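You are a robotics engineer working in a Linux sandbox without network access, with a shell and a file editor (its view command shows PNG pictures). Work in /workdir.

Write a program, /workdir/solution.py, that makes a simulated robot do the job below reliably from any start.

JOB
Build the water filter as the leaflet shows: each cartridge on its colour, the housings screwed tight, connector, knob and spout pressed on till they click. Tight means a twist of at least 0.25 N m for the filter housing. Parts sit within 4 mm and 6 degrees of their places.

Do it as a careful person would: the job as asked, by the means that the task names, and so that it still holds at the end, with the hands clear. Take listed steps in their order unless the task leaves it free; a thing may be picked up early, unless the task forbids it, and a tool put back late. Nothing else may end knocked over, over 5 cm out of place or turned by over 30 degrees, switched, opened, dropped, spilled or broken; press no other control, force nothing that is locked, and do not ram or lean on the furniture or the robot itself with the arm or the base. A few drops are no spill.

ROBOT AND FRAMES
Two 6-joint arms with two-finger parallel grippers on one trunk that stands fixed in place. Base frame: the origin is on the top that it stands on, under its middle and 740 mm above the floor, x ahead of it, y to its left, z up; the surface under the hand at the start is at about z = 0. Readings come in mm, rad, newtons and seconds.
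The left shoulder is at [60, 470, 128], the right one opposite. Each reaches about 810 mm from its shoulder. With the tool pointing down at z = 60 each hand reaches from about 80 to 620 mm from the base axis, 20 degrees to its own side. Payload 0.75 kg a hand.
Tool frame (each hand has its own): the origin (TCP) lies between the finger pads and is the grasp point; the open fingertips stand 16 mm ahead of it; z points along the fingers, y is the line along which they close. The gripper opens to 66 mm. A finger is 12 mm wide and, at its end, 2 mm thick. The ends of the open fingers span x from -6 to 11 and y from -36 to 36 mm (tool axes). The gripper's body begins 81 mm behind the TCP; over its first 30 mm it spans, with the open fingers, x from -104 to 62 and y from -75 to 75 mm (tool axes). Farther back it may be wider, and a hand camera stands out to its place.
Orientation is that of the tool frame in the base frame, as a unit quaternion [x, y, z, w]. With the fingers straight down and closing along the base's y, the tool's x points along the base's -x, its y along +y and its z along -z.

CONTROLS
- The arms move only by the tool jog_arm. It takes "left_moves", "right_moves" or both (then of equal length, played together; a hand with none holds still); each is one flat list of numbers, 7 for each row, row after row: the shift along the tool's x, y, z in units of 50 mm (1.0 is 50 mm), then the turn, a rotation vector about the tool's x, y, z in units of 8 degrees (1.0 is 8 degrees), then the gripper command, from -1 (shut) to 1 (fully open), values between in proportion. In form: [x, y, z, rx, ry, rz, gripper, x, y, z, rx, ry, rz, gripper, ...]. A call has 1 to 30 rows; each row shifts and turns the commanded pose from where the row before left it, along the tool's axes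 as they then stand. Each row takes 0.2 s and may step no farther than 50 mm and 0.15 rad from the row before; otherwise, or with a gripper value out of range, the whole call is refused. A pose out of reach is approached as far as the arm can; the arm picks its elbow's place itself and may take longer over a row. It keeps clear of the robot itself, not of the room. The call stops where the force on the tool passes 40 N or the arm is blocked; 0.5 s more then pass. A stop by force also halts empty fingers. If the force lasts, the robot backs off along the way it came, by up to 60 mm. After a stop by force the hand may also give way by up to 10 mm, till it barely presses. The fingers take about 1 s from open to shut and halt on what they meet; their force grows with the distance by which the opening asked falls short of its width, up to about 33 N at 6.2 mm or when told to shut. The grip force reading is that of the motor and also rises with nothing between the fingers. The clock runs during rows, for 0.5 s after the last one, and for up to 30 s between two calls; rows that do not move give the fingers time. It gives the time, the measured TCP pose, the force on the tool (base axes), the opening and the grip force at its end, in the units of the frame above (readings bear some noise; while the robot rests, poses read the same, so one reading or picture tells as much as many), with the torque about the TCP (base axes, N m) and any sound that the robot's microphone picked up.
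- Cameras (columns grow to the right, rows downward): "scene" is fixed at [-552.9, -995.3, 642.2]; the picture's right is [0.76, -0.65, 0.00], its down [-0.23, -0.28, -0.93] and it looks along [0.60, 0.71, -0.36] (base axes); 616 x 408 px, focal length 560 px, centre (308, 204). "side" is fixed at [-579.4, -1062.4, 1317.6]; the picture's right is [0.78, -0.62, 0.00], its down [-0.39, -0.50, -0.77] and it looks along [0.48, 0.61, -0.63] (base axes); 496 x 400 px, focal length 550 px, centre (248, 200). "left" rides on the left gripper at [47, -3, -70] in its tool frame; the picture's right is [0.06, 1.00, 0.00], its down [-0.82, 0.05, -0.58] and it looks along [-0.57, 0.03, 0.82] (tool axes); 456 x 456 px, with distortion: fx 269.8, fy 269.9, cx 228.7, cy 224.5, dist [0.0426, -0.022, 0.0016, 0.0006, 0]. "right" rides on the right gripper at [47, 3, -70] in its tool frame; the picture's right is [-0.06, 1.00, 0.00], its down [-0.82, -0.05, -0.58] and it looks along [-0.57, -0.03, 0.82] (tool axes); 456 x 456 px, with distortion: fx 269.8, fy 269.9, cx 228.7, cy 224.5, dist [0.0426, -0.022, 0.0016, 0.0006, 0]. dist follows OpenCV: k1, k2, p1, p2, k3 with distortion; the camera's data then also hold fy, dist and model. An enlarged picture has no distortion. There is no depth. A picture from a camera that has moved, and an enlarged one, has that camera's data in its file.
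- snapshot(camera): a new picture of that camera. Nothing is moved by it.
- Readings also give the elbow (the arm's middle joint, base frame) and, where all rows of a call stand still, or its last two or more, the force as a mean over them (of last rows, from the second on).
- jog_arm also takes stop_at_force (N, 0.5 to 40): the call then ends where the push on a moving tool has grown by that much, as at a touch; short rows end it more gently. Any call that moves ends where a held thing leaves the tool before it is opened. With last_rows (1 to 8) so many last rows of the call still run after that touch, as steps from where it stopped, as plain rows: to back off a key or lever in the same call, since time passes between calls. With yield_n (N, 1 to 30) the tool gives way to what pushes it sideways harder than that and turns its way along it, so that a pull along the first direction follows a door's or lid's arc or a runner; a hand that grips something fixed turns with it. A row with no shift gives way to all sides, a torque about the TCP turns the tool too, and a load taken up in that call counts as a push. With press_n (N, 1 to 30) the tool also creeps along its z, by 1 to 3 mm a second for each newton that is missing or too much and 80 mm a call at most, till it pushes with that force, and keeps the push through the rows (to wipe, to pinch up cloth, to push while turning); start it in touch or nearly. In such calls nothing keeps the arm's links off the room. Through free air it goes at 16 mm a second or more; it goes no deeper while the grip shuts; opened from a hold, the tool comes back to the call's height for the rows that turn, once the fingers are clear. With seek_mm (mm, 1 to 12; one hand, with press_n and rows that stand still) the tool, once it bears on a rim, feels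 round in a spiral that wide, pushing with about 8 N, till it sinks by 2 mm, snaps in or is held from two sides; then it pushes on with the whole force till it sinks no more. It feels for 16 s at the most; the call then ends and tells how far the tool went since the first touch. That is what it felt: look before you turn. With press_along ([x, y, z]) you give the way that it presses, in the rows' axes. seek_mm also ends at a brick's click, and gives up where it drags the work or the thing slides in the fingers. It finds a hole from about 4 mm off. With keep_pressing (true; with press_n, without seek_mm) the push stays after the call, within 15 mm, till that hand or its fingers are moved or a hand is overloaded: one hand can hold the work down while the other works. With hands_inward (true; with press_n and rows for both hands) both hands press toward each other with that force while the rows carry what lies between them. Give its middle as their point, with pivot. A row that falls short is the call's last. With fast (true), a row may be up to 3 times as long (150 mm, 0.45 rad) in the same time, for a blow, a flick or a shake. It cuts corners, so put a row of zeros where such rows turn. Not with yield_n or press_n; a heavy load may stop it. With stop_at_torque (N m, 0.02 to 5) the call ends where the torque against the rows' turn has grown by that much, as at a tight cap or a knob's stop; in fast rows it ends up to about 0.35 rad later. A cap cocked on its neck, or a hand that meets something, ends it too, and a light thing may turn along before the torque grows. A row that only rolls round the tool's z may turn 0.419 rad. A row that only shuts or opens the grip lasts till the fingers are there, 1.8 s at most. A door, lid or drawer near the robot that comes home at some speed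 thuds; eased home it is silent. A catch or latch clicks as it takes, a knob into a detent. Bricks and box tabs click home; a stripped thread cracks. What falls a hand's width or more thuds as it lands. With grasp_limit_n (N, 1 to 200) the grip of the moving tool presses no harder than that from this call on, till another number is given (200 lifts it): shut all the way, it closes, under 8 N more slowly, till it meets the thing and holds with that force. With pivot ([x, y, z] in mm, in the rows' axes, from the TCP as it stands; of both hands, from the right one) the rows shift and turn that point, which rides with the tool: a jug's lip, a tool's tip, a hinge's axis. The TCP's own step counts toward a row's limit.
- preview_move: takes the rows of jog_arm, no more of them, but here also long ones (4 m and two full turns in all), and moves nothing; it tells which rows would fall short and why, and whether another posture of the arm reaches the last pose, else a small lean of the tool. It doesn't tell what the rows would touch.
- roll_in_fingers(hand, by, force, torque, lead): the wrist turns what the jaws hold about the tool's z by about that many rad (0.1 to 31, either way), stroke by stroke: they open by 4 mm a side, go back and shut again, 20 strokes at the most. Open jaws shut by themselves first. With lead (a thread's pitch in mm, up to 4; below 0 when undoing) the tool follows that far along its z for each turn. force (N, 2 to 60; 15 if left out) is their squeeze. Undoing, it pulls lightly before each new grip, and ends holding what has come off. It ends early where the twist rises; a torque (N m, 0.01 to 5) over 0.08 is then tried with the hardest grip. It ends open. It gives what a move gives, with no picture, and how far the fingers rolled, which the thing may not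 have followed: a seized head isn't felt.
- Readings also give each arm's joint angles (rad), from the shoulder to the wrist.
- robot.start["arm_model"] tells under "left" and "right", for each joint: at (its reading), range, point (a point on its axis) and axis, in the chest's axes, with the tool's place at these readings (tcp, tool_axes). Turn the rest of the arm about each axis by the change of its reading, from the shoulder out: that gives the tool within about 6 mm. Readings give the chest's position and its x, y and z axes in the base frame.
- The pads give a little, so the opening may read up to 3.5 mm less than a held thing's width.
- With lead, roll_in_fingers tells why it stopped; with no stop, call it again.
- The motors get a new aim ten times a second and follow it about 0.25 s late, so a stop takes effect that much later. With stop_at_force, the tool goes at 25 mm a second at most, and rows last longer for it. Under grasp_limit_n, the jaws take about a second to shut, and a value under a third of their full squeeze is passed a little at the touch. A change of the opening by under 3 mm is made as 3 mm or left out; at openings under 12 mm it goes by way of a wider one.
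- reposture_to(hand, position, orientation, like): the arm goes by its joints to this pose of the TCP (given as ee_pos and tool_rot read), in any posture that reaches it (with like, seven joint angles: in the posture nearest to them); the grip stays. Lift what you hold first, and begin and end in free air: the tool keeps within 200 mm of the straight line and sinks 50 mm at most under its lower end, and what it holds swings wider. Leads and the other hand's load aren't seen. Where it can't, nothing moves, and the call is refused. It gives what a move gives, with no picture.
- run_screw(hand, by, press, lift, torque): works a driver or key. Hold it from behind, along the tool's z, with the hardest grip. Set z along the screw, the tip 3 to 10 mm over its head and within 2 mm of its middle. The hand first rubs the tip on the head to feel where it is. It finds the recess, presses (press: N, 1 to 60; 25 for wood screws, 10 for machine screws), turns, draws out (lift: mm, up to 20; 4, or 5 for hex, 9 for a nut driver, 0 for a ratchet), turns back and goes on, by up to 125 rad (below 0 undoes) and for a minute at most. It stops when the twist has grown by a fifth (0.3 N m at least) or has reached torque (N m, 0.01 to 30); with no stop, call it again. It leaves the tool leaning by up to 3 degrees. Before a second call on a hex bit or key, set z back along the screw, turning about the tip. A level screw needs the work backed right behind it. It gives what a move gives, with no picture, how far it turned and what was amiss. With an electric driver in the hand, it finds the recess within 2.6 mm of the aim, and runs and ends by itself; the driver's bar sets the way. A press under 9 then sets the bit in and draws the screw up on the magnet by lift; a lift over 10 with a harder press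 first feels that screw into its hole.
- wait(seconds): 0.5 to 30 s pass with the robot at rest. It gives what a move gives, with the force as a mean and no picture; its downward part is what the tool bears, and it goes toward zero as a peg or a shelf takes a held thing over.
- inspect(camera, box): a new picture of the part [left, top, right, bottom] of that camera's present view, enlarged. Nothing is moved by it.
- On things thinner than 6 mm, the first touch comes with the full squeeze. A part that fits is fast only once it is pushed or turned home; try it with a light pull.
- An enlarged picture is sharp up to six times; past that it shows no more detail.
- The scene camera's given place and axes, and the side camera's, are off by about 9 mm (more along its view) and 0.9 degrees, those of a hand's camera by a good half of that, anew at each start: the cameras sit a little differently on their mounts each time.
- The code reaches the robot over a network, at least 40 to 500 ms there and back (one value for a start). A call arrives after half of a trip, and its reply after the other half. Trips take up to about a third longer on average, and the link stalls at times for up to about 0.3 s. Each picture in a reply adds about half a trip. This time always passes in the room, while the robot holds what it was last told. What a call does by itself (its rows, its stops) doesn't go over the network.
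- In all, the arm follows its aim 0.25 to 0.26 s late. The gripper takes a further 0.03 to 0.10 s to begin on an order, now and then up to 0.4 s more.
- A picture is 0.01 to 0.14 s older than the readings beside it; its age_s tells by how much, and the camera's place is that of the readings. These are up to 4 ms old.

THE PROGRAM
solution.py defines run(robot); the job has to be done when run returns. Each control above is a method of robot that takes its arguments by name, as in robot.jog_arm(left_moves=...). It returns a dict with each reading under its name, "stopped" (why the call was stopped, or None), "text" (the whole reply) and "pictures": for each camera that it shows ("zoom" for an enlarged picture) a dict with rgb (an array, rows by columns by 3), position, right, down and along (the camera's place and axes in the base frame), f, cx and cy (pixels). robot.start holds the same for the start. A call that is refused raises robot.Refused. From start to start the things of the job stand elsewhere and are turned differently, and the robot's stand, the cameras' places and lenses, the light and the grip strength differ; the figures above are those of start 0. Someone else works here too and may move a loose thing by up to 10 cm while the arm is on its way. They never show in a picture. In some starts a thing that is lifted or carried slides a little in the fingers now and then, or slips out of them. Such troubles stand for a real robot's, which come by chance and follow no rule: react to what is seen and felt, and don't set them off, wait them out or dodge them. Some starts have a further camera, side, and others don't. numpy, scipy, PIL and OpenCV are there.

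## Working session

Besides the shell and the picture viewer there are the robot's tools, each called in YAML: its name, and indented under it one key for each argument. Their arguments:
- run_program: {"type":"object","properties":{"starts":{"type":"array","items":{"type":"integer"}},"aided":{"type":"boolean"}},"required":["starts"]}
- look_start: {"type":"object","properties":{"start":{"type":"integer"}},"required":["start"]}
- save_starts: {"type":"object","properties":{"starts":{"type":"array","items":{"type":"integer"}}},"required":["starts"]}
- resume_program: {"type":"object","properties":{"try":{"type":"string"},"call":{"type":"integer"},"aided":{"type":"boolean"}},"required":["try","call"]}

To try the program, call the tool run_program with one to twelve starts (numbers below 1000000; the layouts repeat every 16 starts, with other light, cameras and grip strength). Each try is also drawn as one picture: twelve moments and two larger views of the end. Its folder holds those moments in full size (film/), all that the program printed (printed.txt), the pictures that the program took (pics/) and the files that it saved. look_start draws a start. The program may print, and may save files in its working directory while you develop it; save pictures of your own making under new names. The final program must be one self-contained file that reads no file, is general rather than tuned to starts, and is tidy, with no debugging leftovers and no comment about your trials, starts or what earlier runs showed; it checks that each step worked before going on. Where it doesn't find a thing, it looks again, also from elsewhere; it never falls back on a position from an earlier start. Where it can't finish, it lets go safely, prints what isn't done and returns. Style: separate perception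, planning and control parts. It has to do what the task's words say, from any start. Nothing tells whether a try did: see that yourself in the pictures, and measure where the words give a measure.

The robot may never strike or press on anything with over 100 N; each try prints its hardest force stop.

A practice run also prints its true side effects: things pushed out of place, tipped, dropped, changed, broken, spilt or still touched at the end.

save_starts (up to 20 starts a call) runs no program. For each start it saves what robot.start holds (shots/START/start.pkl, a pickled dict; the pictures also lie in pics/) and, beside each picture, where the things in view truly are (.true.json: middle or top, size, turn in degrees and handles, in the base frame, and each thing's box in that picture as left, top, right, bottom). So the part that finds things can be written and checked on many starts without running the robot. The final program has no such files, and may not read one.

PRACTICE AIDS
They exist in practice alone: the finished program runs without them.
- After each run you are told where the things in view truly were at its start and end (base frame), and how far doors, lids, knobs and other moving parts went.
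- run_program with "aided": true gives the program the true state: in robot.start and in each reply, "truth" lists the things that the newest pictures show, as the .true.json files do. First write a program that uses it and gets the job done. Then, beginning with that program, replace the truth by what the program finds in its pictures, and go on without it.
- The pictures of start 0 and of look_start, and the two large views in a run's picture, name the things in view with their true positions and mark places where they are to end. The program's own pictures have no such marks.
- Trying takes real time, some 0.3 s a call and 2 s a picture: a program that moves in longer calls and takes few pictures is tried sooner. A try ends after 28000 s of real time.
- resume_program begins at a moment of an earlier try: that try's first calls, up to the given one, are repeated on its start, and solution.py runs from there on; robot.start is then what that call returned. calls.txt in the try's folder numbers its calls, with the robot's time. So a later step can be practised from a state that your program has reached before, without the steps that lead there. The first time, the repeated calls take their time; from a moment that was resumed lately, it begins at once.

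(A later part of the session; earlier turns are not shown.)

```bash
cd /workdir; for s in 96 98 104 109 103; do echo == $s; grep -a '^!' runs/059_start$s/trace.txt | grep -a -v -E 'picked|torque grew|HEARD|enter True|seated #[0-9]* True|FINAL' | cut -c1-190; done
```

```text
== 96
! surveyed 581s missing [] base [150.6 206.9] 27
! STEP 0 call 69 t 172 real 581
!  plan sealing ring at [457. 392.] L slope 90 cost 6.5   
! STEP 1 call 129 t 241 real 672
!  plan sealing ring at [367. 395.] L slope 90 cost 6.5   
!   seated #40 False 0.63 vs 0.79 [-0.9  0.1  8.1] [-11.  -17.6  -1.4] TRUE [ 52. 158.  47.] y-84 t21 z[32.0, 62.0]
!   seated #40 False 0.75 vs 0.76 [-1.   0.3  9.1] [-10.3 -18.3   0. ] TRUE [ 52. 158.  47.] y-84 t21 z[32.0, 62.0]
!   seated #44 False 0.33 vs 0.78 [-2.5  1.  10. ] [-10.7 -21.2   1.5] TRUE [ 50. 158.  48.] y-80 t24 z[32.0, 64.0]
!   seated #44 False 0.26 vs 0.76 [-2.5  1.2 10.8] [-10.5 -22.   -1.9] TRUE [ 50. 158.  48.] y-80 t24 z[32.0, 64.0]
!   seated #48 False 0.34 vs 0.77 [-2.1  0.9 10. ] [ -9.3 -21.5  -3.1] TRUE [ 51. 158.  48.] y-80 t23 z[32.0, 64.0]
!   seated #48 False 0.37 vs 0.75 [-2.1  1.  10.7] [ -9.2 -22.   -3.2] TRUE [ 51. 158.  48.] y-80 t23 z[32.0, 64.0]
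!   seated #52 False 0.64 vs 0.77 [-1.4  0.5  8.7] [-11.1 -18.   -1.4] TRUE [ 52. 158.  47.] y-83 t21 z[32.0, 62.0]
!   seated #52 False 0.74 vs 0.75 [-1.3  0.6  9.4] [-10.7 -18.4   0. ] TRUE [ 52. 158.  47.] y-83 t21 z[32.0, 62.0]
!  plan sealing ring at [ 54. 159.] L slope 90 cost 19.3   
! STEP 2 call 335 t 430 real 902
!  plan sealing ring at [277. 398.] L slope 90 cost 6.7   
!   seated #63 False 0.80 vs 0.81 [-1.4 -0.   7.3] [-10.7 -17.2  -0.1] TRUE [202. 237.  47.] y74 t21 z[32.0, 62.0]
!   seated #63 False 0.39 vs 0.77 [-1.1  0.4  9.5] [-11.1 -19.   -1.5] TRUE [202. 237.  47.] y74 t21 z[32.0, 62.0]
!   seated #67 False 0.34 vs 0.80 [-3.1  1.2  9.8] [ -9.5 -21.2   1.3] TRUE [200. 237.  48.] y77 t23 z[31.0, 65.0]
!   seated #67 False 0.36 vs 0.77 [-2.8  1.4 11.1] [ -9.7 -21.9   1.4] TRUE [200. 237.  48.] y77 t23 z[31.0, 65.0]
!   seated #71 False 0.37 vs 0.80 [-2.8  1.   9.7] [ -8.4 -21.2  -2. ] TRUE [200. 237.  48.] y77 t23 z[31.0, 65.0]
!   seated #71 False 0.38 vs 0.78 [-2.7  1.2 10.7] [ -8.7 -21.9  -2. ] TRUE [200. 237.  48.] y77 t23 z[31.0, 65.0]
!   seated #75 False 0.35 vs 0.79 [-2.6  0.3  9.8] [ -7.  -21.9  -2.2] TRUE [201. 236.  48.] y77 t23 z[30.0, 65.0]
!   seated #75 False 0.33 vs 0.76 [-2.5  0.5 10.6] [ -7.8 -22.2   1.7] TRUE [201. 236.  48.] y77 t23 z[30.0, 65.0]
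!  plan sealing ring at [206. 235.] L slope 90 cost 14.4   
! STEP 3 call 540 t 617 real 1158
!  plan carbon cartridge at [196. 376.] L slope 90 cost 0.5   
! STEP 4 call 596 t 663 real 1216
!  plan sediment cartridge at [247. 536.] L slope 90 cost 0.3   
! STEP 5 call 653 t 717 real 1285
!  plan mineral cartridge at [509. 519.] L slope 90 cost 0.3   
! STEP 6 call 711 t 769 real 1351
!  plan filter housing at [235.   9.] R slope 30 cost 0.7 f  
!    track_base #100 False 0.62/0.29/47 d[0. 0. 0.] r[0. 0. 0.] at [150.4 207.   28.8] TRUE [147. 207.  29.] y28 t0 z[0.0, 58.0]
! STEP 7 call 838 t 929 real 1612
!  plan filter housing at [ 307. -143.] R slope 40 cost 2.8 f  
! STEP 8 call 953 t 1076 real 1877
!  plan filter housing at [ 139. -276.] R slope 40 cost 3.8   STAGE [335. 100.   0.] up 1
!  plan filter housing at [335. 100.] L slope 90 cost 0.5   
! STEP 9 call 1109 t 1264 real 2188
!  plan hose connector at [468.  64.] L slope -0 cost 20.7   STAGE [322.5  76.7   9.4] up 0
!  plan hose connector at [334.  56.] R slope 40 cost 4.1   STAGE [335.  55.   0.] up 1
!  plan hose connector at [335.  55.] L slope 90 cost 0.8   
! STEP 10 call 1256 t 1421 real 2423
!  plan flow knob at [ 129. -152.] L slope 75 cost 1.8   
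! STEP 11 call 1315 t 1475 real 2516
!  plan filter spout at [ 432. -265.] R slope 90 cost 7.4  PASS 
!   witness [138, 139] True base 0.88/94 0.84/101 best 0.93/62 d[-1.8  0.9  1. ] r[0.7 1.4 5. ] yaw 31.4 base yaw 27.1 tilt 2.2 TRUE [293. 273. 199.] y25 t2 z[119.0, 279.0]
!   witness [141, 142] True base 0.87/115 0.94/151 best 0.93/80 d[ 0.   0.1 -0.5] r[-0.7 -0.9 -0.6] yaw 26.4 base yaw 27.0 tilt 1.2 TRUE [292. 272. 142.] y20 t1 z[61.0, 222.0]
! END call 1440 t 1626 real 2709
== 98
! surveyed 487s missing [] base [313.8 128.1] -91
! STEP 0 call 69 t 152 real 487
!  plan sealing ring at [446. 395.] L slope 90 cost 6.4   
!   seated #35 False 0.58 vs 0.83 [0.1 0.6 7.1] [ -1.4 -19.    0.2] TRUE [306. 156.  46.] y-61 t19 z[30.0, 62.0]
!   seated #35 False 0.79 vs 0.83 [0.  0.5 8.2] [ -2.8 -18.9  -2.1] TRUE [306. 156.  46.] y-61 t19 z[30.0, 62.0]
! STEP 1 call 163 t 244 real 613
!  plan sealing ring at [356. 397.] L slope 90 cost 6.4   
! STEP 2 call 212 t 290 real 674
!  plan sealing ring at [267. 400.] L slope 90 cost 6.5   
!   seated #49 False 0.79 vs 0.81 [0.4 0.2 7. ] [15.8  7.5  0. ] TRUE [304.  69.  46.] y-62 t19 z[33.0, 59.0]
!   seated #49 False 0.80 vs 0.79 [0.3 0.  8.3] [16.8  8.7  0.1] TRUE [304.  69.  46.] y-62 t19 z[33.0, 59.0]
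!   seated #53 False 0.82 vs 0.83 [ 0.6 -0.2  4.5] [-10.6  -3.9  -0. ] TRUE [305.  70.  44.] y-57 t12 z[34.0, 54.0]
!   seated #53 False 0.80 vs 0.81 [ 0.4 -0.2  5.8] [-11.7  -3.4  -0. ] TRUE [305.  70.  44.] y-57 t12 z[34.0, 54.0]
! STEP 3 call 338 t 398 real 801
!  plan carbon cartridge at [146. 334.] L slope 90 cost 0.5   
! STEP 4 call 396 t 447 real 864
!  plan sediment cartridge at [444. 293.] L slope 90 cost 0.3   
!   enter False left 19.6 push 10 call 439
! STEP 5 call 481 t 515 real 971
!  plan mineral cartridge at [309. 504.] L slope 90 cost 0.3   
! STEP 6 call 547 t 571 real 1058
!  plan filter housing at [449. 124.] L slope 30 cost 0.8 f  
!    track_load #76 False 0.36/0.00/183 0.40/0.00/185 0.32/0.00/187 0.27/0.00/139 0.23/0.00/114 0.30/0.00/88 0.38/0.00/185 d[0. 0. 0.] r[0. 0. 0.] at [313.3 151.9 246.6] TRUE [304. 158. 249.
! STEP 7 call 663 t 714 real 1277
!  plan filter housing at [ 256. -123.] L slope 30 cost 3.9 f  
!    track_load #82 False 0.36/0.00/182 0.37/0.00/181 0.14/0.00/195 0.14/0.00/158 0.17/0.00/110 0.24/0.00/83 0.37/0.00/182 d[0. 0. 0.] r[0. 0. 0.] at [314.2 233.7 245.8] TRUE [305. 240. 246.
! STEP 8 call 784 t 852 real 1503
!  plan filter housing at [  92. -296.] R slope 50 cost 2.6 f  
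!    track #86 False 0.12/0.40/93 0.27/0.40/166 0.24/0.30/153 0.15/0.45/110 0.10/0.19/172 0.12/0.10/155 0.15/0.02/128 d[0. 0. 0.] r[0. 0. 0.] at [  91.6 -295.9   27.1] TRUE [ 142. -294.   28
! TROUBLE filter housing: it has gone from its place call 788
!  plan filter housing at [ 182. -300.] R slope 20 cost 0.9 f  
! STEP 9 call 912 t 1031 real 1813
!  plan NONE [array([467. , -29. ,   6.7])]
! TROUBLE hose connector: no hand can take it from there to its place call 912
!  plan hose connector at [464. -30.] L slope 30 cost 2.5 f  
! STEP 10 call 981 t 1113 real 1952
!  plan flow knob at [119. -76.] R slope 90 cost 0.9   
! STEP 11 call 1046 t 1172 real 2058
!  plan filter spout at [ 364. -308.] R slope 75 cost 0.8 f  
!   witness [110, 111] True base 0.81/82 0.74/93 best 0.81/154 d[ 0.1 -1.3  0.9] r[ 0.1  1.1 -0.2] yaw -92.0 base yaw -91.5 tilt 1.4 TRUE [294. -27. 196.] y-90 t2 z[115.0, 277.0]
!   witness [113, 114] True base 0.80/103 0.73/107 best 0.89/185 d[0.1 2.2 2.1] r[ 0.  -0.1  0.6] yaw -90.9 base yaw -91.5 tilt 0.6 TRUE [290. -27. 145.] y-90 t1 z[65.0, 225.0]
! END call 1150 t 1293 real 2266
== 104
! surveyed 492s missing [] base [269.9 -39.3] -90
! STEP 0 call 69 t 167 real 493
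!  plan sealing ring at [312. 231.] L slope 90 cost 6.3   
! STEP 1 call 118 t 239 real 606
!  plan sealing ring at [492. 223.] L slope 90 cost 6.4   
!   seated #40 False 0.54 vs 0.80 [ 0.  -0.2  8. ] [ 13.9 -13.6   0.7] TRUE [274.  70.  46.] y54 t19 z[32.0, 60.0]
!   seated #40 False 0.50 vs 0.76 [-0.2 -0.2  9.3] [ 14.9 -11.5   2.5] TRUE [274.  70.  46.] y54 t19 z[32.0, 60.0]
!   seated #44 False 0.76 vs 0.83 [ 0.5  0.6 -0.6] [4.9 2.3 0.1] TRUE [275.  69.  37.] y55 t0 z[34.0, 39.0]
! STEP 2 call 203 t 343 real 730
!  plan sealing ring at [402. 227.] L slope 75 cost 7.7   
!   seated #50 False 0.78 vs 0.81 [0.7 0.4 7.9] [ 5.  -8.9  0. ] TRUE [ 276. -100.   46.] y-79 t15 z[33.0, 58.0]
!   seated #50 False 0.79 vs 0.78 [0.3 0.1 9. ] [  6.7 -12.6  -0. ] TRUE [ 276. -100.   46.] y-79 t15 z[33.0, 58.0]
! STEP 3 call 299 t 451 real 852
!  plan carbon cartridge at [333. 335.] L slope 75 cost 0.4   
! STEP 4 call 367 t 527 real 952
!  plan sediment cartridge at [364.  19.] L slope 90 cost 0.4   
! STEP 5 call 427 t 590 real 1041
!  plan mineral cartridge at [457.  31.] R slope 60 cost 2.4 f  
! STEP 6 call 488 t 665 real 1136
!  plan filter housing at [ 423. -216.] R slope 30 cost 0.9 f  
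! STEP 7 call 598 t 824 real 1386
!  plan filter housing at [422. -78.] L slope 20 cost 3.9 f  
! TROUBLE filter housing: it isn't where it was call 601
!  plan filter housing at [414. -98.] R slope 30 cost 2.4 f  
!    track #77 False 0.07/0.09/168 0.12/0.05/209 0.06/0.03/205 0.12/0.11/184 0.09/0.04/220 d[0. 0. 0.] r[0. 0. 0.] at [413.6 -97.7  27.8] TRUE [405.  20.  28.] y-163 t90 z[-1.0, 57.0]
! TROUBLE filter housing: it has gone from its place call 605
!  plan filter housing at [399.  15.] L slope 30 cost 0.8 f  
!    track_load #83 False 0.37/0.00/192 0.37/0.00/194 0.34/0.00/151 0.31/0.00/144 0.26/0.00/143 0.38/0.00/142 0.38/0.00/205 d[0. 0. 0.] r[0. 0. 0.] at [269.3  64.9 234.6] TRUE [274.  68. 236
! STEP 8 call 726 t 1030 real 1708
!  plan filter housing at [ 221. -434.] R slope 50 cost 3.7 f  
!    track_base #89 False 0.00/0.00/0 0.00/0.00/0 d[0. 0. 0.] r[0. 0. 0.] at [269.7 -39.8  29.6] TRUE [276. -36.  29.] y-90 t0 z[0.0, 58.0]
!    track_load #89 False 0.33/0.00/129 0.25/0.00/138 0.01/0.00/91 0.08/0.00/54 0.00/0.00/0 0.00/0.00/0 0.29/0.00/139 d[0. 0. 0.] r[0. 0. 0.] at [ 267.7 -104.4  249. ] TRUE [ 274. -101.  250
!    refind_base #90 False 0.00/0.00/0 d[0. 0. 0.] r[0. 0. 0.] at [269.7 -39.8  29.6] TRUE [276. -36.  29.] y-90 t0 z[0.0, 58.0]
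!    refind_base #91 False 0.00/0.00/0 d[0. 0. 0.] r[0. 0. 0.] at [269.7 -39.8  29.6] TRUE [276. -36.  29.] y-90 t0 z[0.0, 58.0]
!    refind_base #92 False 0.00/0.00/0 d[0. 0. 0.] r[0. 0. 0.] at [269.7 -39.8  29.6] TRUE [276. -36.  29.] y-90 t0 z[0.0, 58.0]
! TROUBLE filter housing: the base isn't to be seen call 757
!    track_load #93 False 0.33/0.00/131 0.28/0.00/137 0.04/0.00/95 0.05/0.00/56 0.00/0.00/0 0.00/0.00/0 0.31/0.00/138 d[0. 0. 0.] r[0. 0. 0.] at [ 273.9 -423.3   96.9] TRUE [ 284. -419.   99
!  plan filter housing at [ 275. -425.] R slope 90 cost 0.5   
! STEP 9 call 890 t 1258 real 2080
!  plan hose connector at [ 179. -202.] R slope 40 cost 6.1 f  STAGE [425.  85.   0.] up 1
!  plan hose connector at [425.  85.] L slope 90 cost 0.7   
! STEP 10 call 997 t 1383 real 2280
!  plan flow knob at [ 115. -240.] R slope 90 cost 0.9   
! STEP 11 call 1053 t 1444 real 2384
!  plan filter spout at [ 476. -481.] R slope 90 cost 0.4   
!   witness [114, 115] True base 0.79/90 0.68/86 best 0.87/147 d[1.6 0.3 3.4] r[-0.5  0.  -0.8] yaw -91.9 base yaw -90.5 tilt 1.7 TRUE [ 268. -198.  193.] y-91 t1 z[112.0, 273.0]
!   witness [117, 118] True base 0.82/114 0.71/95 best 0.90/170 d[ 0.3 -0.8 -2.5] r[-0.1  0.1 -1.3] yaw -91.9 base yaw -90.5 tilt 0.3 TRUE [ 265. -200.  138.] y-90 t0 z[59.0, 218.0]
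! END call 1151 t 1582 real 2576
== 109
! surveyed 466s missing [] base [275.6 -20.9] -87
! STEP 0 call 69 t 158 real 466
!  plan sealing ring at [158. 252.] L slope 90 cost 6.7   
!   seated #35 False 0.71 vs 0.77 [ 0.  -0.6 -0.7] [ 12.4 -10.2   0.4] TRUE [276.   0.  37.] y-93 t0 z[34.0, 39.0]
!   seated #35 False 0.75 vs 0.79 [ 0.3 -0.6 -0.4] [-7.4  0.5 -0.4] TRUE [276.   0.  37.] y-93 t0 z[34.0, 39.0]
! STEP 1 call 161 t 273 real 622
!  plan sealing ring at [337. 233.] L slope 90 cost 6.9   
! STEP 2 call 218 t 333 real 704
!  plan sealing ring at [246. 243.] L slope 75 cost 8.5   
! STEP 3 call 276 t 385 real 763
!  plan carbon cartridge at [245. 421.] L slope 90 cost 0.3   
! STEP 4 call 344 t 444 real 837
!  plan sediment cartridge at [397. 448.] L slope 90 cost 0.2   
! STEP 5 call 402 t 497 real 905
!  plan mineral cartridge at [165. 377.] L slope 75 cost 2.4 f  
! STEP 6 call 474 t 562 real 1018
!  plan filter housing at [ 465. -294.] R slope 20 cost 1.1 f  
! STEP 7 call 600 t 745 real 1338
!  plan filter housing at [ 113. -140.] R slope 30 cost 1.7 f  
! STEP 8 call 719 t 898 real 1591
!  plan NONE [array([  16.7, -336.8,   29.7])]
! TROUBLE filter housing: no hand can take it from there to its place call 719
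!  plan filter housing at [ 101. -306.] R slope 30 cost 1.0 f  
! STEP 9 call 851 t 1065 real 1901
!  plan hose connector at [379. -95.] R slope -0 cost 6.1 f  STAGE [  97.5 -161.7    9.4] up 0
!  plan hose connector at [ 109. -141.] L slope 30 cost 1.6   
! STEP 10 call 962 t 1185 real 2099
!  plan flow knob at [ 228. -445.] R slope 75 cost 2.0   
! STEP 11 call 1019 t 1245 real 2200
!  plan filter spout at [ 327. -318.] R slope 90 cost 0.3   
!   witness [100, 101] True base 0.84/84 0.78/160 best 0.85/156 d[3.8 0.6 5.2] r[-0.2  0.5  0.8] yaw -86.4 base yaw -86.9 tilt 1.4 TRUE [ 274. -180.  202.] y-86 t1 z[122.0, 282.0]
!   witness [103, 104] True base 0.83/107 0.71/93 best 0.84/193 d[-0.9 -0.4 -0.7] r[ 0.1 -0.4 -0.5] yaw -87.3 base yaw -86.8 tilt 0.4 TRUE [ 271. -180.  142.] y-87 t0 z[62.0, 222.0]
! END call 1125 t 1372 real 2408
== 103
! surveyed 553s missing [] base [278.6  70.3] -91
! STEP 0 call 95 t 211 real 553
!  plan sealing ring at [403. 324.] L slope 90 cost 6.1   
! STEP 1 call 143 t 274 real 630
!  plan sealing ring at [313. 321.] L slope 90 cost 6.3   
! STEP 2 call 191 t 324 real 698
!  plan sealing ring at [223. 319.] L slope 90 cost 6.5   
! STEP 3 call 238 t 376 real 756
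!  plan carbon cartridge at [330. 451.] L slope 90 cost 0.2   
! STEP 4 call 296 t 434 real 822
!  plan sediment cartridge at [430. 182.] L slope 90 cost 0.2   
! STEP 5 call 354 t 490 real 895
!  plan mineral cartridge at [243. 398.] L slope 90 cost 0.3   
! STEP 6 call 419 t 555 real 996
!  plan filter housing at [387.  59.] R slope 30 cost 1.5 f  
! STEP 7 call 540 t 730 real 1270
!  plan filter housing at [ 393. -131.] R slope 10 cost 5.1   STAGE [ 110. -125.    0.] up 1
!  plan filter housing at [ 110. -125.] L slope 75 cost 0.8   
!    track #83 False 0.01/0.22/193 0.01/0.18/269 0.01/0.17/271 d[0. 0. 0.] r[0. 0. 0.] at [ 109.1 -124.6   49.7] TRUE [  46. -184.   51.] y-14 t0 z[0.0, 102.0]
! TROUBLE filter housing: it can't be made out from close by call 600
!  plan filter housing at [  46. -186.] L slope 30 cost 0.7 f  
! STEP 8 call 729 t 1011 real 1672
!  plan filter housing at [ 534. -136.] R slope -45 cost 6.6 f  STAGE [ 221.  -200.    28.3] up 0
! TROUBLE filter housing: it isn't where it was call 733
!  plan filter housing at [ 531. -136.] R slope 30 cost 0.8 f  
!    track_load #96 False 0.34/0.00/177 0.33/0.00/175 0.19/0.00/187 0.20/0.00/165 0.24/0.00/121 0.24/0.00/125 0.33/0.00/178 d[0. 0. 0.] r[0. 0. 0.] at [283.9   6.9 231.7] TRUE [282.  10. 233
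! STEP 9 call 857 t 1197 real 2017
!  plan hose connector at [ 374. -206.] R slope 40 cost 4.2 f  STAGE [125. -65.   0.] up 1
!  plan hose connector at [125. -65.] L slope 90 cost 0.6   
! STEP 10 call 956 t 1318 real 2196
!  plan flow knob at [ 192. -325.] R slope 90 cost 1.0   
! STEP 11 call 1021 t 1384 real 2311
!  plan filter spout at [ 385. -323.] R slope 90 cost 0.3   
!   witness [114, 115] True base 0.84/86 0.56/156 best 0.87/167 d[ 2.  -0.   2.3] r[-1.   0.9  2.2] yaw -88.7 base yaw -90.5 tilt 2.4 TRUE [265. -89. 197.] y-90 t2 z[117.0, 278.0]
!   witness [117, 118] True base 0.83/113 0.86/114 best 0.80/209 d[ 0.6 -2.2 -1.5] r[-0.4 -1.5  0. ] yaw -90.4 base yaw -90.5 tilt 1.8 TRUE [261. -88. 141.] y-92 t1 z[61.0, 221.0]
! END call 1133 t 1527 real 2530
```

```bash
cd /workdir; wc -l src/*; cat src/a_geometry.py src/b_robot_model.py
```

```text
   211 src/a_geometry.py
   124 src/b_robot_model.py
   231 src/c_part_models.py
   247 src/d_fitting.py
    68 src/e_calibration.py
   189 src/f_finding.py
   128 src/f_scene.py
   195 src/f_tracking.py
   428 src/g_planning.py
   232 src/h_arm_control.py
   139 src/i_workcell.py
   437 src/j_job.py
  2629 total
"""Builds the water filter: rings, cartridges, housings, knob, connector and spout.

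Lengths are in mm, angles in rad, poses are 4 x 4 matrices in the base frame.
The file has five parts: geometry, models, perception, planning and control.
"""
import functools
import itertools
import re
from dataclasses import dataclass, field, replace

import cv2
import numpy as np
from scipy.linalg import block_diag
from scipy.optimize import least_squares
from scipy.spatial.transform import Rotation

# ======================================================================
# Geometry
# ======================================================================

UP = np.array([0.0, 0.0, 1.0])
DEG = np.pi / 180


class Trouble(Exception):
    """A step did not work out; it may be tried anew."""


class OutOfReach(Trouble):
    """The arm can't go where it should."""


def unit(v):
    return v / np.maximum(np.linalg.norm(v, axis=-1, keepdims=True), 1e-12)


def turn(vector):
    return Rotation.from_rotvec(vector).as_matrix()


def turn_vector(matrix):
    return Rotation.from_matrix(matrix).as_rotvec()


def about(axis, angle):
    """Poses that turn by the angles about the x (0), y (1) or z (2) axis."""
    angle = np.asarray(angle, float)
    out = np.broadcast_to(np.eye(4), angle.shape + (4, 4)).copy()
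    i, j = (axis + 1) % 3, (axis + 2) % 3
    out[..., i, i] = out[..., j, j] = np.cos(angle)
    out[..., j, i] = np.sin(angle)
    out[..., i, j] = -np.sin(angle)
    return out


def pose(rotation, position):
    out = np.eye(4)
    out[:3, :3], out[:3, 3] = rotation, position
    return out


def shift(x=0.0, y=0.0, z=0.0):
    return pose(np.eye(3), (x, y, z))


def flat(x, y, yaw, z=0.0):
    return shift(x, y, z) @ about(2, yaw)


def inverse(poses):
    return np.linalg.inv(poses)


def carry(poses, points):
    """The points, given in the frames of the poses, in the outer frame."""
    moved = np.asarray(points, float) @ np.swapaxes(poses[..., :3, :3], -1, -2)
    return moved + (poses[..., None, :3, 3] if np.ndim(points) > 1 else poses[..., :3, 3])


def heading(frame):
    return np.arctan2(frame[1, 0], frame[0, 0])


def wrap(angle):
    return (angle + np.pi) % (2 * np.pi) - np.pi


def angle_between(a, b):
    return np.arccos(np.clip(np.sum(a * b, axis=-1), -1, 1))


def swing(a, b):
    """The smallest rotation that takes the direction a to the direction b."""
    return turn(unit(np.cross(a, b)) * angle_between(a, b))


def difference(a, b):
    """Shift and turn, in outer axes, that lead from pose b to pose a."""
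    return np.r_[a[:3, 3] - b[:3, 3], turn_vector(a[:3, :3] @ b[:3, :3].T)]


def nudged(frame, step):
    return pose(turn(step[3:]) @ frame[:3, :3], frame[:3, 3] + step[:3])


def median_pose(poses):
    return nudged(poses[0], np.median([difference(frame, poses[0]) for frame in poses], 0))


def circle(radius, z, count=12, start=0.0, end=2 * np.pi):
    a = start + (end - start) * (np.arange(count) + 0.5) / count
    return np.c_[radius * np.cos(a), radius * np.sin(a), np.full(count, z)]


def lattice(xs, ys, zs):
    return np.array(list(itertools.product(*map(np.atleast_1d, (xs, ys, zs)))), float)


@dataclass(frozen=True, eq=False)
class Solid:
    """A box, or a cylinder along z with an optional bore."""
    frame: np.ndarray
    half: np.ndarray
    colour: tuple
    radius: float = 1e4
    bore: float = 0.0
    rims: bool = True

    @property
    def is_round(self):
        return self.radius < 1e3


def tube(radius, low, high, colour, bore=0.0, at=(0, 0), rims=True):
    half = np.array([radius, radius, (high - low) / 2])
    return Solid(shift(*at, (low + high) / 2), half, colour, radius, bore, rims)


def cone(radii, low, high, colour):
    """A cone with these radii at its ends, as a pile of thin tubes."""
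    levels = np.linspace(low, high, 4)
    return [tube(radius, a, b, colour, rims=False) for radius, a, b in zip(np.linspace(*radii, 7)[1::2], levels, levels[1:])]


def block(low, high, colour):
    low, high = np.array(low, float), np.array(high, float)
    return Solid(shift(*(low + high) / 2), (high - low) / 2, colour)


def rod(radius, a, b, colour):
    a, b = np.array(a, float), np.array(b, float)
    half = np.array([radius, radius, np.linalg.norm(b - a) / 2])
    return Solid(pose(swing(UP, unit(b - a)), (a + b) / 2), half, colour, radius, rims=False)


def placed(solids, frame):
    return [replace(s, frame=frame @ s.frame) for s in solids]


def lowest_point(solids, frame):
    """The height of the lowest point of round solids, given in that frame."""
    return min(s.frame[2, 3] - abs(s.frame[2, 2]) * s.half[2] - np.hypot(*s.frame[2, :2]) * s.radius
               for s in placed(solids, frame))


def cast(solids, rays):
    """Distance to, and number of, the first solid along rays from the origin (-1: none)."""
    frames = np.array([s.frame for s in solids])
    half = np.array([s.half for s in solids])[:, None]
    radii = np.array([[s.radius, s.bore] for s in solids])
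    o = -np.einsum("mj,mjk->mk", frames[:, :3, 3], frames[:, :3, :3])[:, None]
    d = rays @ frames[:, :3, :3]
    d = np.where(np.abs(d) < 1e-9, 1e-9, d)
    middle, width = -o / d, half / np.abs(d)
    enter, leave = (middle - width).max(2), (middle + width).min(2)
    slope = d[..., 0] ** 2 + d[..., 1] ** 2
    nearest = -(o[..., 0] * d[..., 0] + o[..., 1] * d[..., 1]) / slope
    miss = (o[..., 0] ** 2 + o[..., 1] ** 2) / slope - nearest ** 2
    outer = np.sqrt(np.maximum(radii[:, :1] ** 2 / slope - miss, 0))
    inner = np.sqrt(np.maximum(radii[:, 1:] ** 2 / slope - miss, 0))
    enter, leave = np.maximum(enter, nearest - outer), np.minimum(leave, nearest + outer)
    enter = np.where((np.abs(enter - nearest) < inner) & (radii[:, 1:] > 0), nearest + inner, enter)
    enter = np.where((enter < leave) & (enter > 0), enter, np.inf)
    first = enter.argmin(0)
    distance = enter[first, np.arange(len(rays))]
    return distance, np.where(np.isfinite(distance), first, -1)


def distance_to(solids, points, limit=60.0):
    """Signed distance from the points to the nearest solid, cut off at the limit."""
    flat_points = points.reshape(-1, 3)
    best = np.full(len(flat_points), limit)
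    if not len(flat_points):
        return best.reshape(points.shape[:-1])
    low, high = flat_points.min(0), flat_points.max(0)
    for s in solids:
        centre = s.frame[:3, 3]
        reach = np.abs(s.frame[:3, :3]) @ s.half + limit
        if np.any(centre + reach < low) or np.any(centre - reach > high):
            continue
        local = (flat_points - centre) @ s.frame[:3, :3]
        over = np.abs(local) - s.half
        if s.is_round:
            radial = np.hypot(local[:, 0], local[:, 1])
            over[:, 0] = np.maximum(radial - s.radius, s.bore - radial if s.bore else -1e3)
            over[:, 1] = -1e3
        outside = np.maximum(over, 0)
        deepest = np.maximum(np.maximum(over[:, 0], over[:, 1]), over[:, 2])
        best = np.minimum(best, np.sqrt(np.einsum("ij,ij->i", outside, outside)) + np.minimum(deepest, 0))
    return best.reshape(points.shape[:-1])


# ======================================================================
# Models: the arms
# ======================================================================

UPPER_ARM, ELBOW_BEND = np.hypot(300, 59.55), np.arctan2(59.55, 300)
FOREARM, HAND_LENGTH = 300.0, 199.7
# The ranges that are used keep the elbow and the wrist from getting straight.
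JOINT_LOW = np.array([-2.1, -1.815, 0.38, -3.05, 0.1, -3.05])
JOINT_HIGH = np.array([2.1, 1.222, 3.0, 3.05, 2.199, 3.05])
SHOULDERS = {"left": np.array([60.0, 470.0, 128.0]), "right": np.array([60.0, -470.0, 128.0])}
JOINT_SIGNS = {"left": np.array([-1, 1, 1, -1, 1, -1.0]), "right": np.ones(6)}
FULL_OPENING = 66.0
FINGERTIP = 17.0
PADS = np.array([3.0, 0.0, 8.0])


class Linkage:
    """Kinematics of one arm, and how its true pose departs from the one that the motors read.

    `errors` holds six joint offsets, six joint compliances under the arm's own weight, the
    shift and turn of the hand camera on its mount, and those of the whole arm on the table.
    """
    EXPECTED = np.r_[np.zeros(6), np.array([0, 0, -0.05, 0.35, 0.4, 0]) * DEG, np.zeros(12)]
    SPREAD = np.r_[np.array([3, 0.7, 0.7, 4, 2, 3, 0.01, 0.04, 0.1, 0.2, 0.2, 0.01]) * DEG,
                   [5.0] * 3, [0.5 * DEG] * 3, 2.5, 2.5, 1.5, 0.25 * DEG, 0.25 * DEG, 0.01 * DEG]

    def __init__(self, side, mount):
        self.shoulder = SHOULDERS[side]
        self.mount = mount
        self.errors = self.EXPECTED.copy()
        self.calibrated = False

    def links(self, q):
        """Frames at the shoulder, elbow, wrist (before and after its pitch) and tool."""
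        base = shift(*self.shoulder) @ about(2, q[..., 0])
        elbow = base @ about(1, q[..., 1] + ELBOW_BEND) @ shift(z=UPPER_ARM) @ about(1, q[..., 2] - ELBOW_BEND)
        forearm = elbow @ shift(z=FOREARM) @ about(2, q[..., 3])
        wrist = forearm @ about(1, q[..., 4])
        return base, elbow, forearm, wrist, wrist @ about(2, q[..., 5]) @ shift(z=HAND_LENGTH)

    def forward(self, q):
        return self.links(q)[-1]

    def reach(self, wrists):
        """The first three joint angles that put the wrist at these places; NaN where none do."""
        w = wrists - self.shoulder
        c = ((w ** 2).sum(-1) - UPPER_ARM ** 2 - FOREARM ** 2) / (2 * UPPER_ARM * FOREARM)
        bend = np.arccos(np.where(np.abs(c) > 1, np.nan, c))
        lean = np.arctan2(np.hypot(w[..., 0], w[..., 1]), w[..., 2])
        lean = lean - np.arctan2(FOREARM * np.sin(bend), UPPER_ARM + FOREARM * np.cos(bend))
        return np.stack([np.arctan2(w[..., 1], w[..., 0]), lean - ELBOW_BEND, bend + ELBOW_BEND], -1)

    def solve(self, tools):
        q = self.reach(tools[..., :3, 3] - tools[..., :3, 2] * HAND_LENGTH)
        r = about(1, -q[..., 1] - q[..., 2]) @ about(2, -q[..., 0]) @ tools
        wrist = [np.arctan2(r[..., 1, 2], r[..., 0, 2]), np.arccos(np.clip(r[..., 2, 2], -1, 1)),
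                 np.arctan2(r[..., 2, 1], -r[..., 2, 0])]
        return np.concatenate([q, np.stack(wrist, -1)], -1)

    def weight_torques(self, q):
        base, elbow, forearm, wrist, tool = self.links(q)
        s, e, w = base[..., :3, 3], elbow[..., :3, 3], wrist[..., :3, 3]
        masses = [(1, (s + e) / 2), (2, (e + w) / 2), (5, carry(tool, [-5, 0, -110]))]
        joints = [(s, base[..., :3, 2]), (s, base[..., :3, 1]), (e, elbow[..., :3, 1]),
                  (w, forearm[..., :3, 2]), (w, wrist[..., :3, 1]), (w, wrist[..., :3, 2])]
        weight = -0.00785 * UP
        return np.stack([sum((np.cross(c - point, weight) * axis).sum(-1) for last, c in masses if last >= j)
                         for j, (point, axis) in enumerate(joints)], -1)

    def true_joints(self, read):
        return read + self.errors[:6] + self.errors[6:12] * self.weight_torques(read)

    def read_joints(self, true):
        return true - (self.true_joints(true - self.errors[:6]) - (true - self.errors[:6]))

    def footing(self):
        return nudged(shift(*self.shoulder), self.errors[18:]) @ shift(*-self.shoulder)

    def true_tool(self, read):
        """Where the tool truly is when the motors read these joint angles."""
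        return self.footing() @ self.forward(self.true_joints(read))

    def readings_for(self, tools):
        """The joint angles to be read when the tool truly has these poses."""
        return self.read_joints(self.solve(inverse(self.footing()) @ tools))

    def camera_mount(self):
        return nudged(self.mount, self.errors[12:18])


def joint_margin(q):
    """How far the joints are from their limits (negative: beyond them or out of reach)."""
    return np.nan_to_num(np.minimum(q - JOINT_LOW, JOINT_HIGH - q).min(-1), nan=-1.0)


# Cross-sections of a finger: z, its span in x, and its inner and outer face beyond half the opening.
FINGER_SECTIONS = np.array([[FINGERTIP, -1, 10, 0, 2], [0, -6, 14, 0, 9.5], [-20, -14, 19, 1.5, 18],
                            [-40, -24, 28, 3, 26], [-56, -24, 28, 4, 26]])


def finger_corners(opening, side, sections=FINGER_SECTIONS):
    return np.vstack([lattice([x0, x1], side * (opening / 2 + np.array([y0, y1])), z) for z, x0, x1, y0, y1 in sections])


def finger_points(opening):
    """Points on the surface of both fingers."""
    sections = np.array([[np.interp(-z, -FINGER_SECTIONS[:, 0], column) for column in FINGER_SECTIONS.T]
                         for z in (FINGERTIP, 9, 0, -12, -26, -40, -56)])
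    corners = [finger_corners(opening, side, sections) for side in (1, -1)]
    backs = [lattice((x0 + x1) / 2, np.array([1, -1]) * (opening / 2 + y1), z) for z, x0, x1, _, y1 in sections[3:]]
    return np.vstack(corners + backs)


# The hand behind its fingers, as balls (x, y, z, radius): rail, camera, motor, bracket and wrist.
HAND_BALLS = np.array([[x, y, -81, 14] for x in (-9, 9) for y in np.linspace(-65, 65, 7)]
                      + [[51, 0, -79, 15], [30, 0, -82, 8], [-10, 0, -112, 33], [-52, 0, -120, 20]]
                      + [[x, y, z, 20] for x, z in ((-97, -108), (-76, -118)) for y in (-8, 8)]
                      + [[-5, 6, -150, 42], [0, 0, -195, 38]], float)


def hand_balls(opening):
    fingers = finger_points(opening)
    return np.vstack([np.c_[fingers, np.zeros(len(fingers))], HAND_BALLS])
```

```bash
cd /workdir; cat src/h_arm_control.py
```

```text
# ======================================================================
# Control: one arm
# ======================================================================

# The soft joints turn a push into a side force, which jams a part. So far (mm/N) the aim gives way to it.
GIVE = 0.25


class Arm:
    """Moves one arm, and keeps its latest readings and the posture that it was last told to take."""

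    def __init__(self, robot, side):
        self.robot, self.side = robot, side
        self.mounts = [inverse(self.read_pose(robot.start)) @ picture_pose(self.fresh_picture())]
        self.linkage = Linkage(side, self.mounts[0])
        self.has_clicked = False
        self.take(robot.start)
        self.aim, self.aim_is_known = self.joints, False
        self.jaws = self.opening
        self.load = None

    def read_pose(self, reply):
        return pose(Rotation.from_quat(reply[f"{self.side}_tool_rot"]).as_matrix(), reply[f"{self.side}_ee_pos"])

    def take(self, reply):
        self.joints = self.linkage.solve(self.read_pose(reply))
        self.force = np.array(reply[f"{self.side}_wrist_force"])
        self.opening = reply[f"{self.side}_gripper_width"]
        for sound in re.findall("snap|click|pop", str(reply.get("heard"))):
            self.has_clicked = sound != "pop"

    @property
    def tool(self):
        return self.linkage.true_tool(self.joints)

    @property
    def is_holding(self):
        return self.load is not None and self.opening > min(0.5 * self.load.grip.width, 5.0)

    def balls(self):
        """Balls around the hand and what it holds."""
        held = [surface_balls(placed(self.load.kind.hull, self.load.pose))] if self.load else []
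        return np.vstack([hand_balls(self.opening), *held])

    def fresh_picture(self):
        return self.robot.snapshot(camera=self.side)["pictures"][self.side]

    def view(self, target=None, size=None):
        """A new picture; with a target, one that is enlarged to about that size (mm) around it."""
        return self.as_view(self.fresh_picture() if target is None else self.enlarged(target, size))

    def enlarged(self, target, size):
        x, y, depth = carry(inverse(self.tool @ self.linkage.camera_mount()), target)
        depth = max(depth, 30.0)
        half = np.clip(135 * size / depth, 45, 228)
        centre = np.clip(228 + 270 * np.array([x, y]) / depth, half, 456 - half)
        box = [int(v) for v in (*(centre - half), *(centre + half))]
        return self.robot.inspect(camera=self.side, box=box)["pictures"]["zoom"]

    def as_view(self, picture):
        """The camera's place tells the posture. Each picture also helps to even out the noise in its mount."""
        camera, linkage = picture_pose(picture), self.linkage
        self.mounts.append(inverse(linkage.forward(self.joints)) @ camera)
        linkage.mount = median_pose(self.mounts)
        return View(picture, linkage, linkage.solve(camera @ inverse(linkage.mount)), self.opening)

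    def play(self, postures, **options):
        """Run through the postures, a row each."""
        poses = self.linkage.forward(np.vstack([self.aim, postures]))
        steps = inverse(poses[:-1]) @ poses[1:]
        rows = np.c_[steps[:, :3, 3] / 50, turn_vector(steps[:, :3, :3]) / (8 * DEG),
                     np.full(len(steps), min(2 * self.jaws / FULL_OPENING - 1, 1.0))].round(7)
        for first in range(0, len(rows), 30):
            try:
                reply = self.robot.jog_arm(**{f"{self.side}_moves": rows[first:first + 30].ravel().tolist()}, **options)
            except self.robot.Refused as refusal:
                raise Trouble(f"the {self.side} arm refused a move: {refusal}")
            self.take(reply)
            self.aim = postures[first:first + 30][-1]
            hindrance = reply["stopped"] or next((key for key in reply if "out of reach" in key), None)
            if hindrance:
                self.aim, self.aim_is_known = self.joints, False
                raise Trouble(f"the {self.side} arm stopped: {hindrance}")
            if self.load and not self.is_holding:
                raise Trouble(f"the {self.load.kind.name} slipped out of the fingers")

    def renew_aim(self, joints):
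        """Go to a posture by an absolute command, after which the aim is known again."""
        tool = self.linkage.forward(joints)
        like = np.insert(joints * JOINT_SIGNS[self.side], 2, 0.0)
        try:
            self.take(self.robot.reposture_to(hand=self.side, position=tool[:3, 3].tolist(), like=like.tolist(),
                                              orientation=Rotation.from_matrix(tool[:3, :3]).as_quat().tolist()))
            self.aim, self.aim_is_known = joints, True
        except self.robot.Refused:
            self.aim = self.joints

    def follow(self, waypoints):
        """Travel through free air and come to rest."""
        postures = between(self.linkage, [self.aim, *waypoints], 42, 0.135)
        self.play(np.vstack([postures, postures[-1]]))
        strayed = difference(self.linkage.forward(self.joints), self.linkage.forward(self.aim))
        if not self.aim_is_known or np.linalg.norm(strayed[:3]) > 22 or np.abs(self.joints - self.aim).max() > 0.3:
            self.renew_aim(self.aim)

    def roll(self, to, pace, **options):
        """Turn the last joint alone, to that angle."""
        postures = np.tile(self.aim, (int(abs(to - self.aim[5]) / pace) + 1, 1))
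        postures[:, 5] = np.linspace(self.aim[5], to, len(postures) + 1)[1:]
        self.play(postures, **options)

    def twist(self, to, pace, torque):
        """Roll to that angle; True if the torque against it ends the roll first."""
        try:
            self.roll(to, pace, stop_at_torque=torque)
        except Trouble as trouble:
            if "torque grew" not in str(trouble):
                raise
            return True
        return False

    def set_jaws(self, opening):
        self.jaws = opening
        self.play(self.aim[None])

    def nudge(self, point, way, rotation=(0, 0, 0)):
        """Shift the aim, and turn it about the point (tool frame)."""
        aimed = self.linkage.true_tool(self.aim)
        axes = turn(rotation) @ aimed[:3, :3]
        target = pose(axes, carry(aimed, point) + way - axes @ point)
        change = self.linkage.readings_for(target) - self.linkage.readings_for(aimed)
        if not np.abs(change).max() < 0.7:
            raise OutOfReach("the arm is at the end of its reach")
        self.play(between(self.linkage, [self.aim, self.aim + change], 42, 0.135))


class Stroke:
    """Leads a point of the tool along a straight line to its goal, step by step, and feels what it meets.

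    Friction in the joints reads as force and makes the tool trail its aim, so each step corrects the
    last, and the force counts from what it was in free motion.
    """

    def __init__(self, arm, along, goal, point):
        self.arm, self.along, self.goal, self.point = arm, along, goal, np.asarray(point, float)
        self.free_forces, self.free_lag = [], np.zeros(6)

    @property
    def error(self):
        return carry(self.goal, self.point) - carry(self.arm.tool, self.point)

    @property
    def left(self):
        return self.error @ self.along

    @property
    def aside(self):
        return self.error - self.left * self.along

    @property
    def force(self):
        return self.arm.force - (np.median(self.free_forces[-5:], 0) if len(self.free_forces) > 1 else -14 * self.along)

    @property
    def push(self):
        return -self.force @ self.along

    def step(self, advance, is_guided=False):
        """Go on and correct the course. A part that is guided by its seat gives way to that instead."""
        aside, twist = self.aside, difference(self.goal, self.arm.tool)[3:]
        off, angle, left = np.linalg.norm(aside), np.linalg.norm(twist), self.left
        sideways = unit(aside) * (0.4 * max(off - 1.2, 0) if is_guided else 0.8 * off)
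        turning = unit(twist) * min(0.7 * angle, 0.1) * (angle > (1.5 if is_guided else 0.5) * DEG)
        if is_guided and self.push > 3:
            side_force = self.force + self.push * self.along
            sideways = sideways + GIVE * side_force
            advance *= np.interp(np.linalg.norm(side_force), (2, 4), (0.7, 0.15))
        self.arm.nudge(self.point, sideways + advance * self.along, turning)
        if left - self.left > max(0.65 * advance, 0.8) and self.push < 4:
            self.free_forces.append(self.arm.force)
            self.free_lag = self.arm.aim - self.arm.joints

    def run_to(self, end, pace, limit=12.0, within=np.inf, is_guided=False):
        """Go on till `end` mm are left and the point is so near its line. False if the push passes the limit first."""
        patience = 6
        for _ in range(70):
            remaining = self.left - end
            if self.push > limit:
                return False
            if remaining < 0.7 and (np.linalg.norm(self.aside) < within or not patience):
                return True
            patience -= remaining < 0.7
            self.step(np.clip(0.55 * remaining, 1.5, pace) * (remaining >= 0.7), is_guided)
        raise Trouble("the arm doesn't follow its aim")

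    def press(self, limit):
        """Push on until there is a click that holds without the push, or the push passes the limit."""
        for _ in range(70):
            if self.arm.has_clicked:
                self.relax(1)
            if self.arm.has_clicked or self.push > limit or self.left < -8:
                return
            self.step(2.0, is_guided=True)

    def relax(self, back=0.0):
        """Take the push off, and draw the aim back by so much more."""
        eased = self.arm.linkage.true_tool(self.arm.joints + self.free_lag)
        self.arm.play(between(self.arm.linkage, [self.arm.aim, self.arm.linkage.readings_for(
            shift(*-back * self.along) @ eased)], 42, 0.135))

    def leave(self, pace):
        """Go to a goal in free air, gently at first. False if something holds the tool back."""
        whole = self.left
        for _ in range(20):
            if self.left < 4 or self.push > 18:
                break
            try:
                self.step(min(self.left, pace + 0.8 * max(whole - self.left, 0)))
            except OutOfReach:
                return self.left < whole / 2
        return self.left < 4

    def back_out(self, distance):
        """Return along the line till so much is left."""
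        return Stroke(self.arm, -self.along, shift(*-distance * self.along) @ self.goal, self.point).leave(7)


def withdraw(arm, distance):
    """Draw the open hand back along its fingers."""
    Stroke(arm, -arm.tool[:3, 2], arm.tool @ shift(z=-distance), PADS).leave(8)
```

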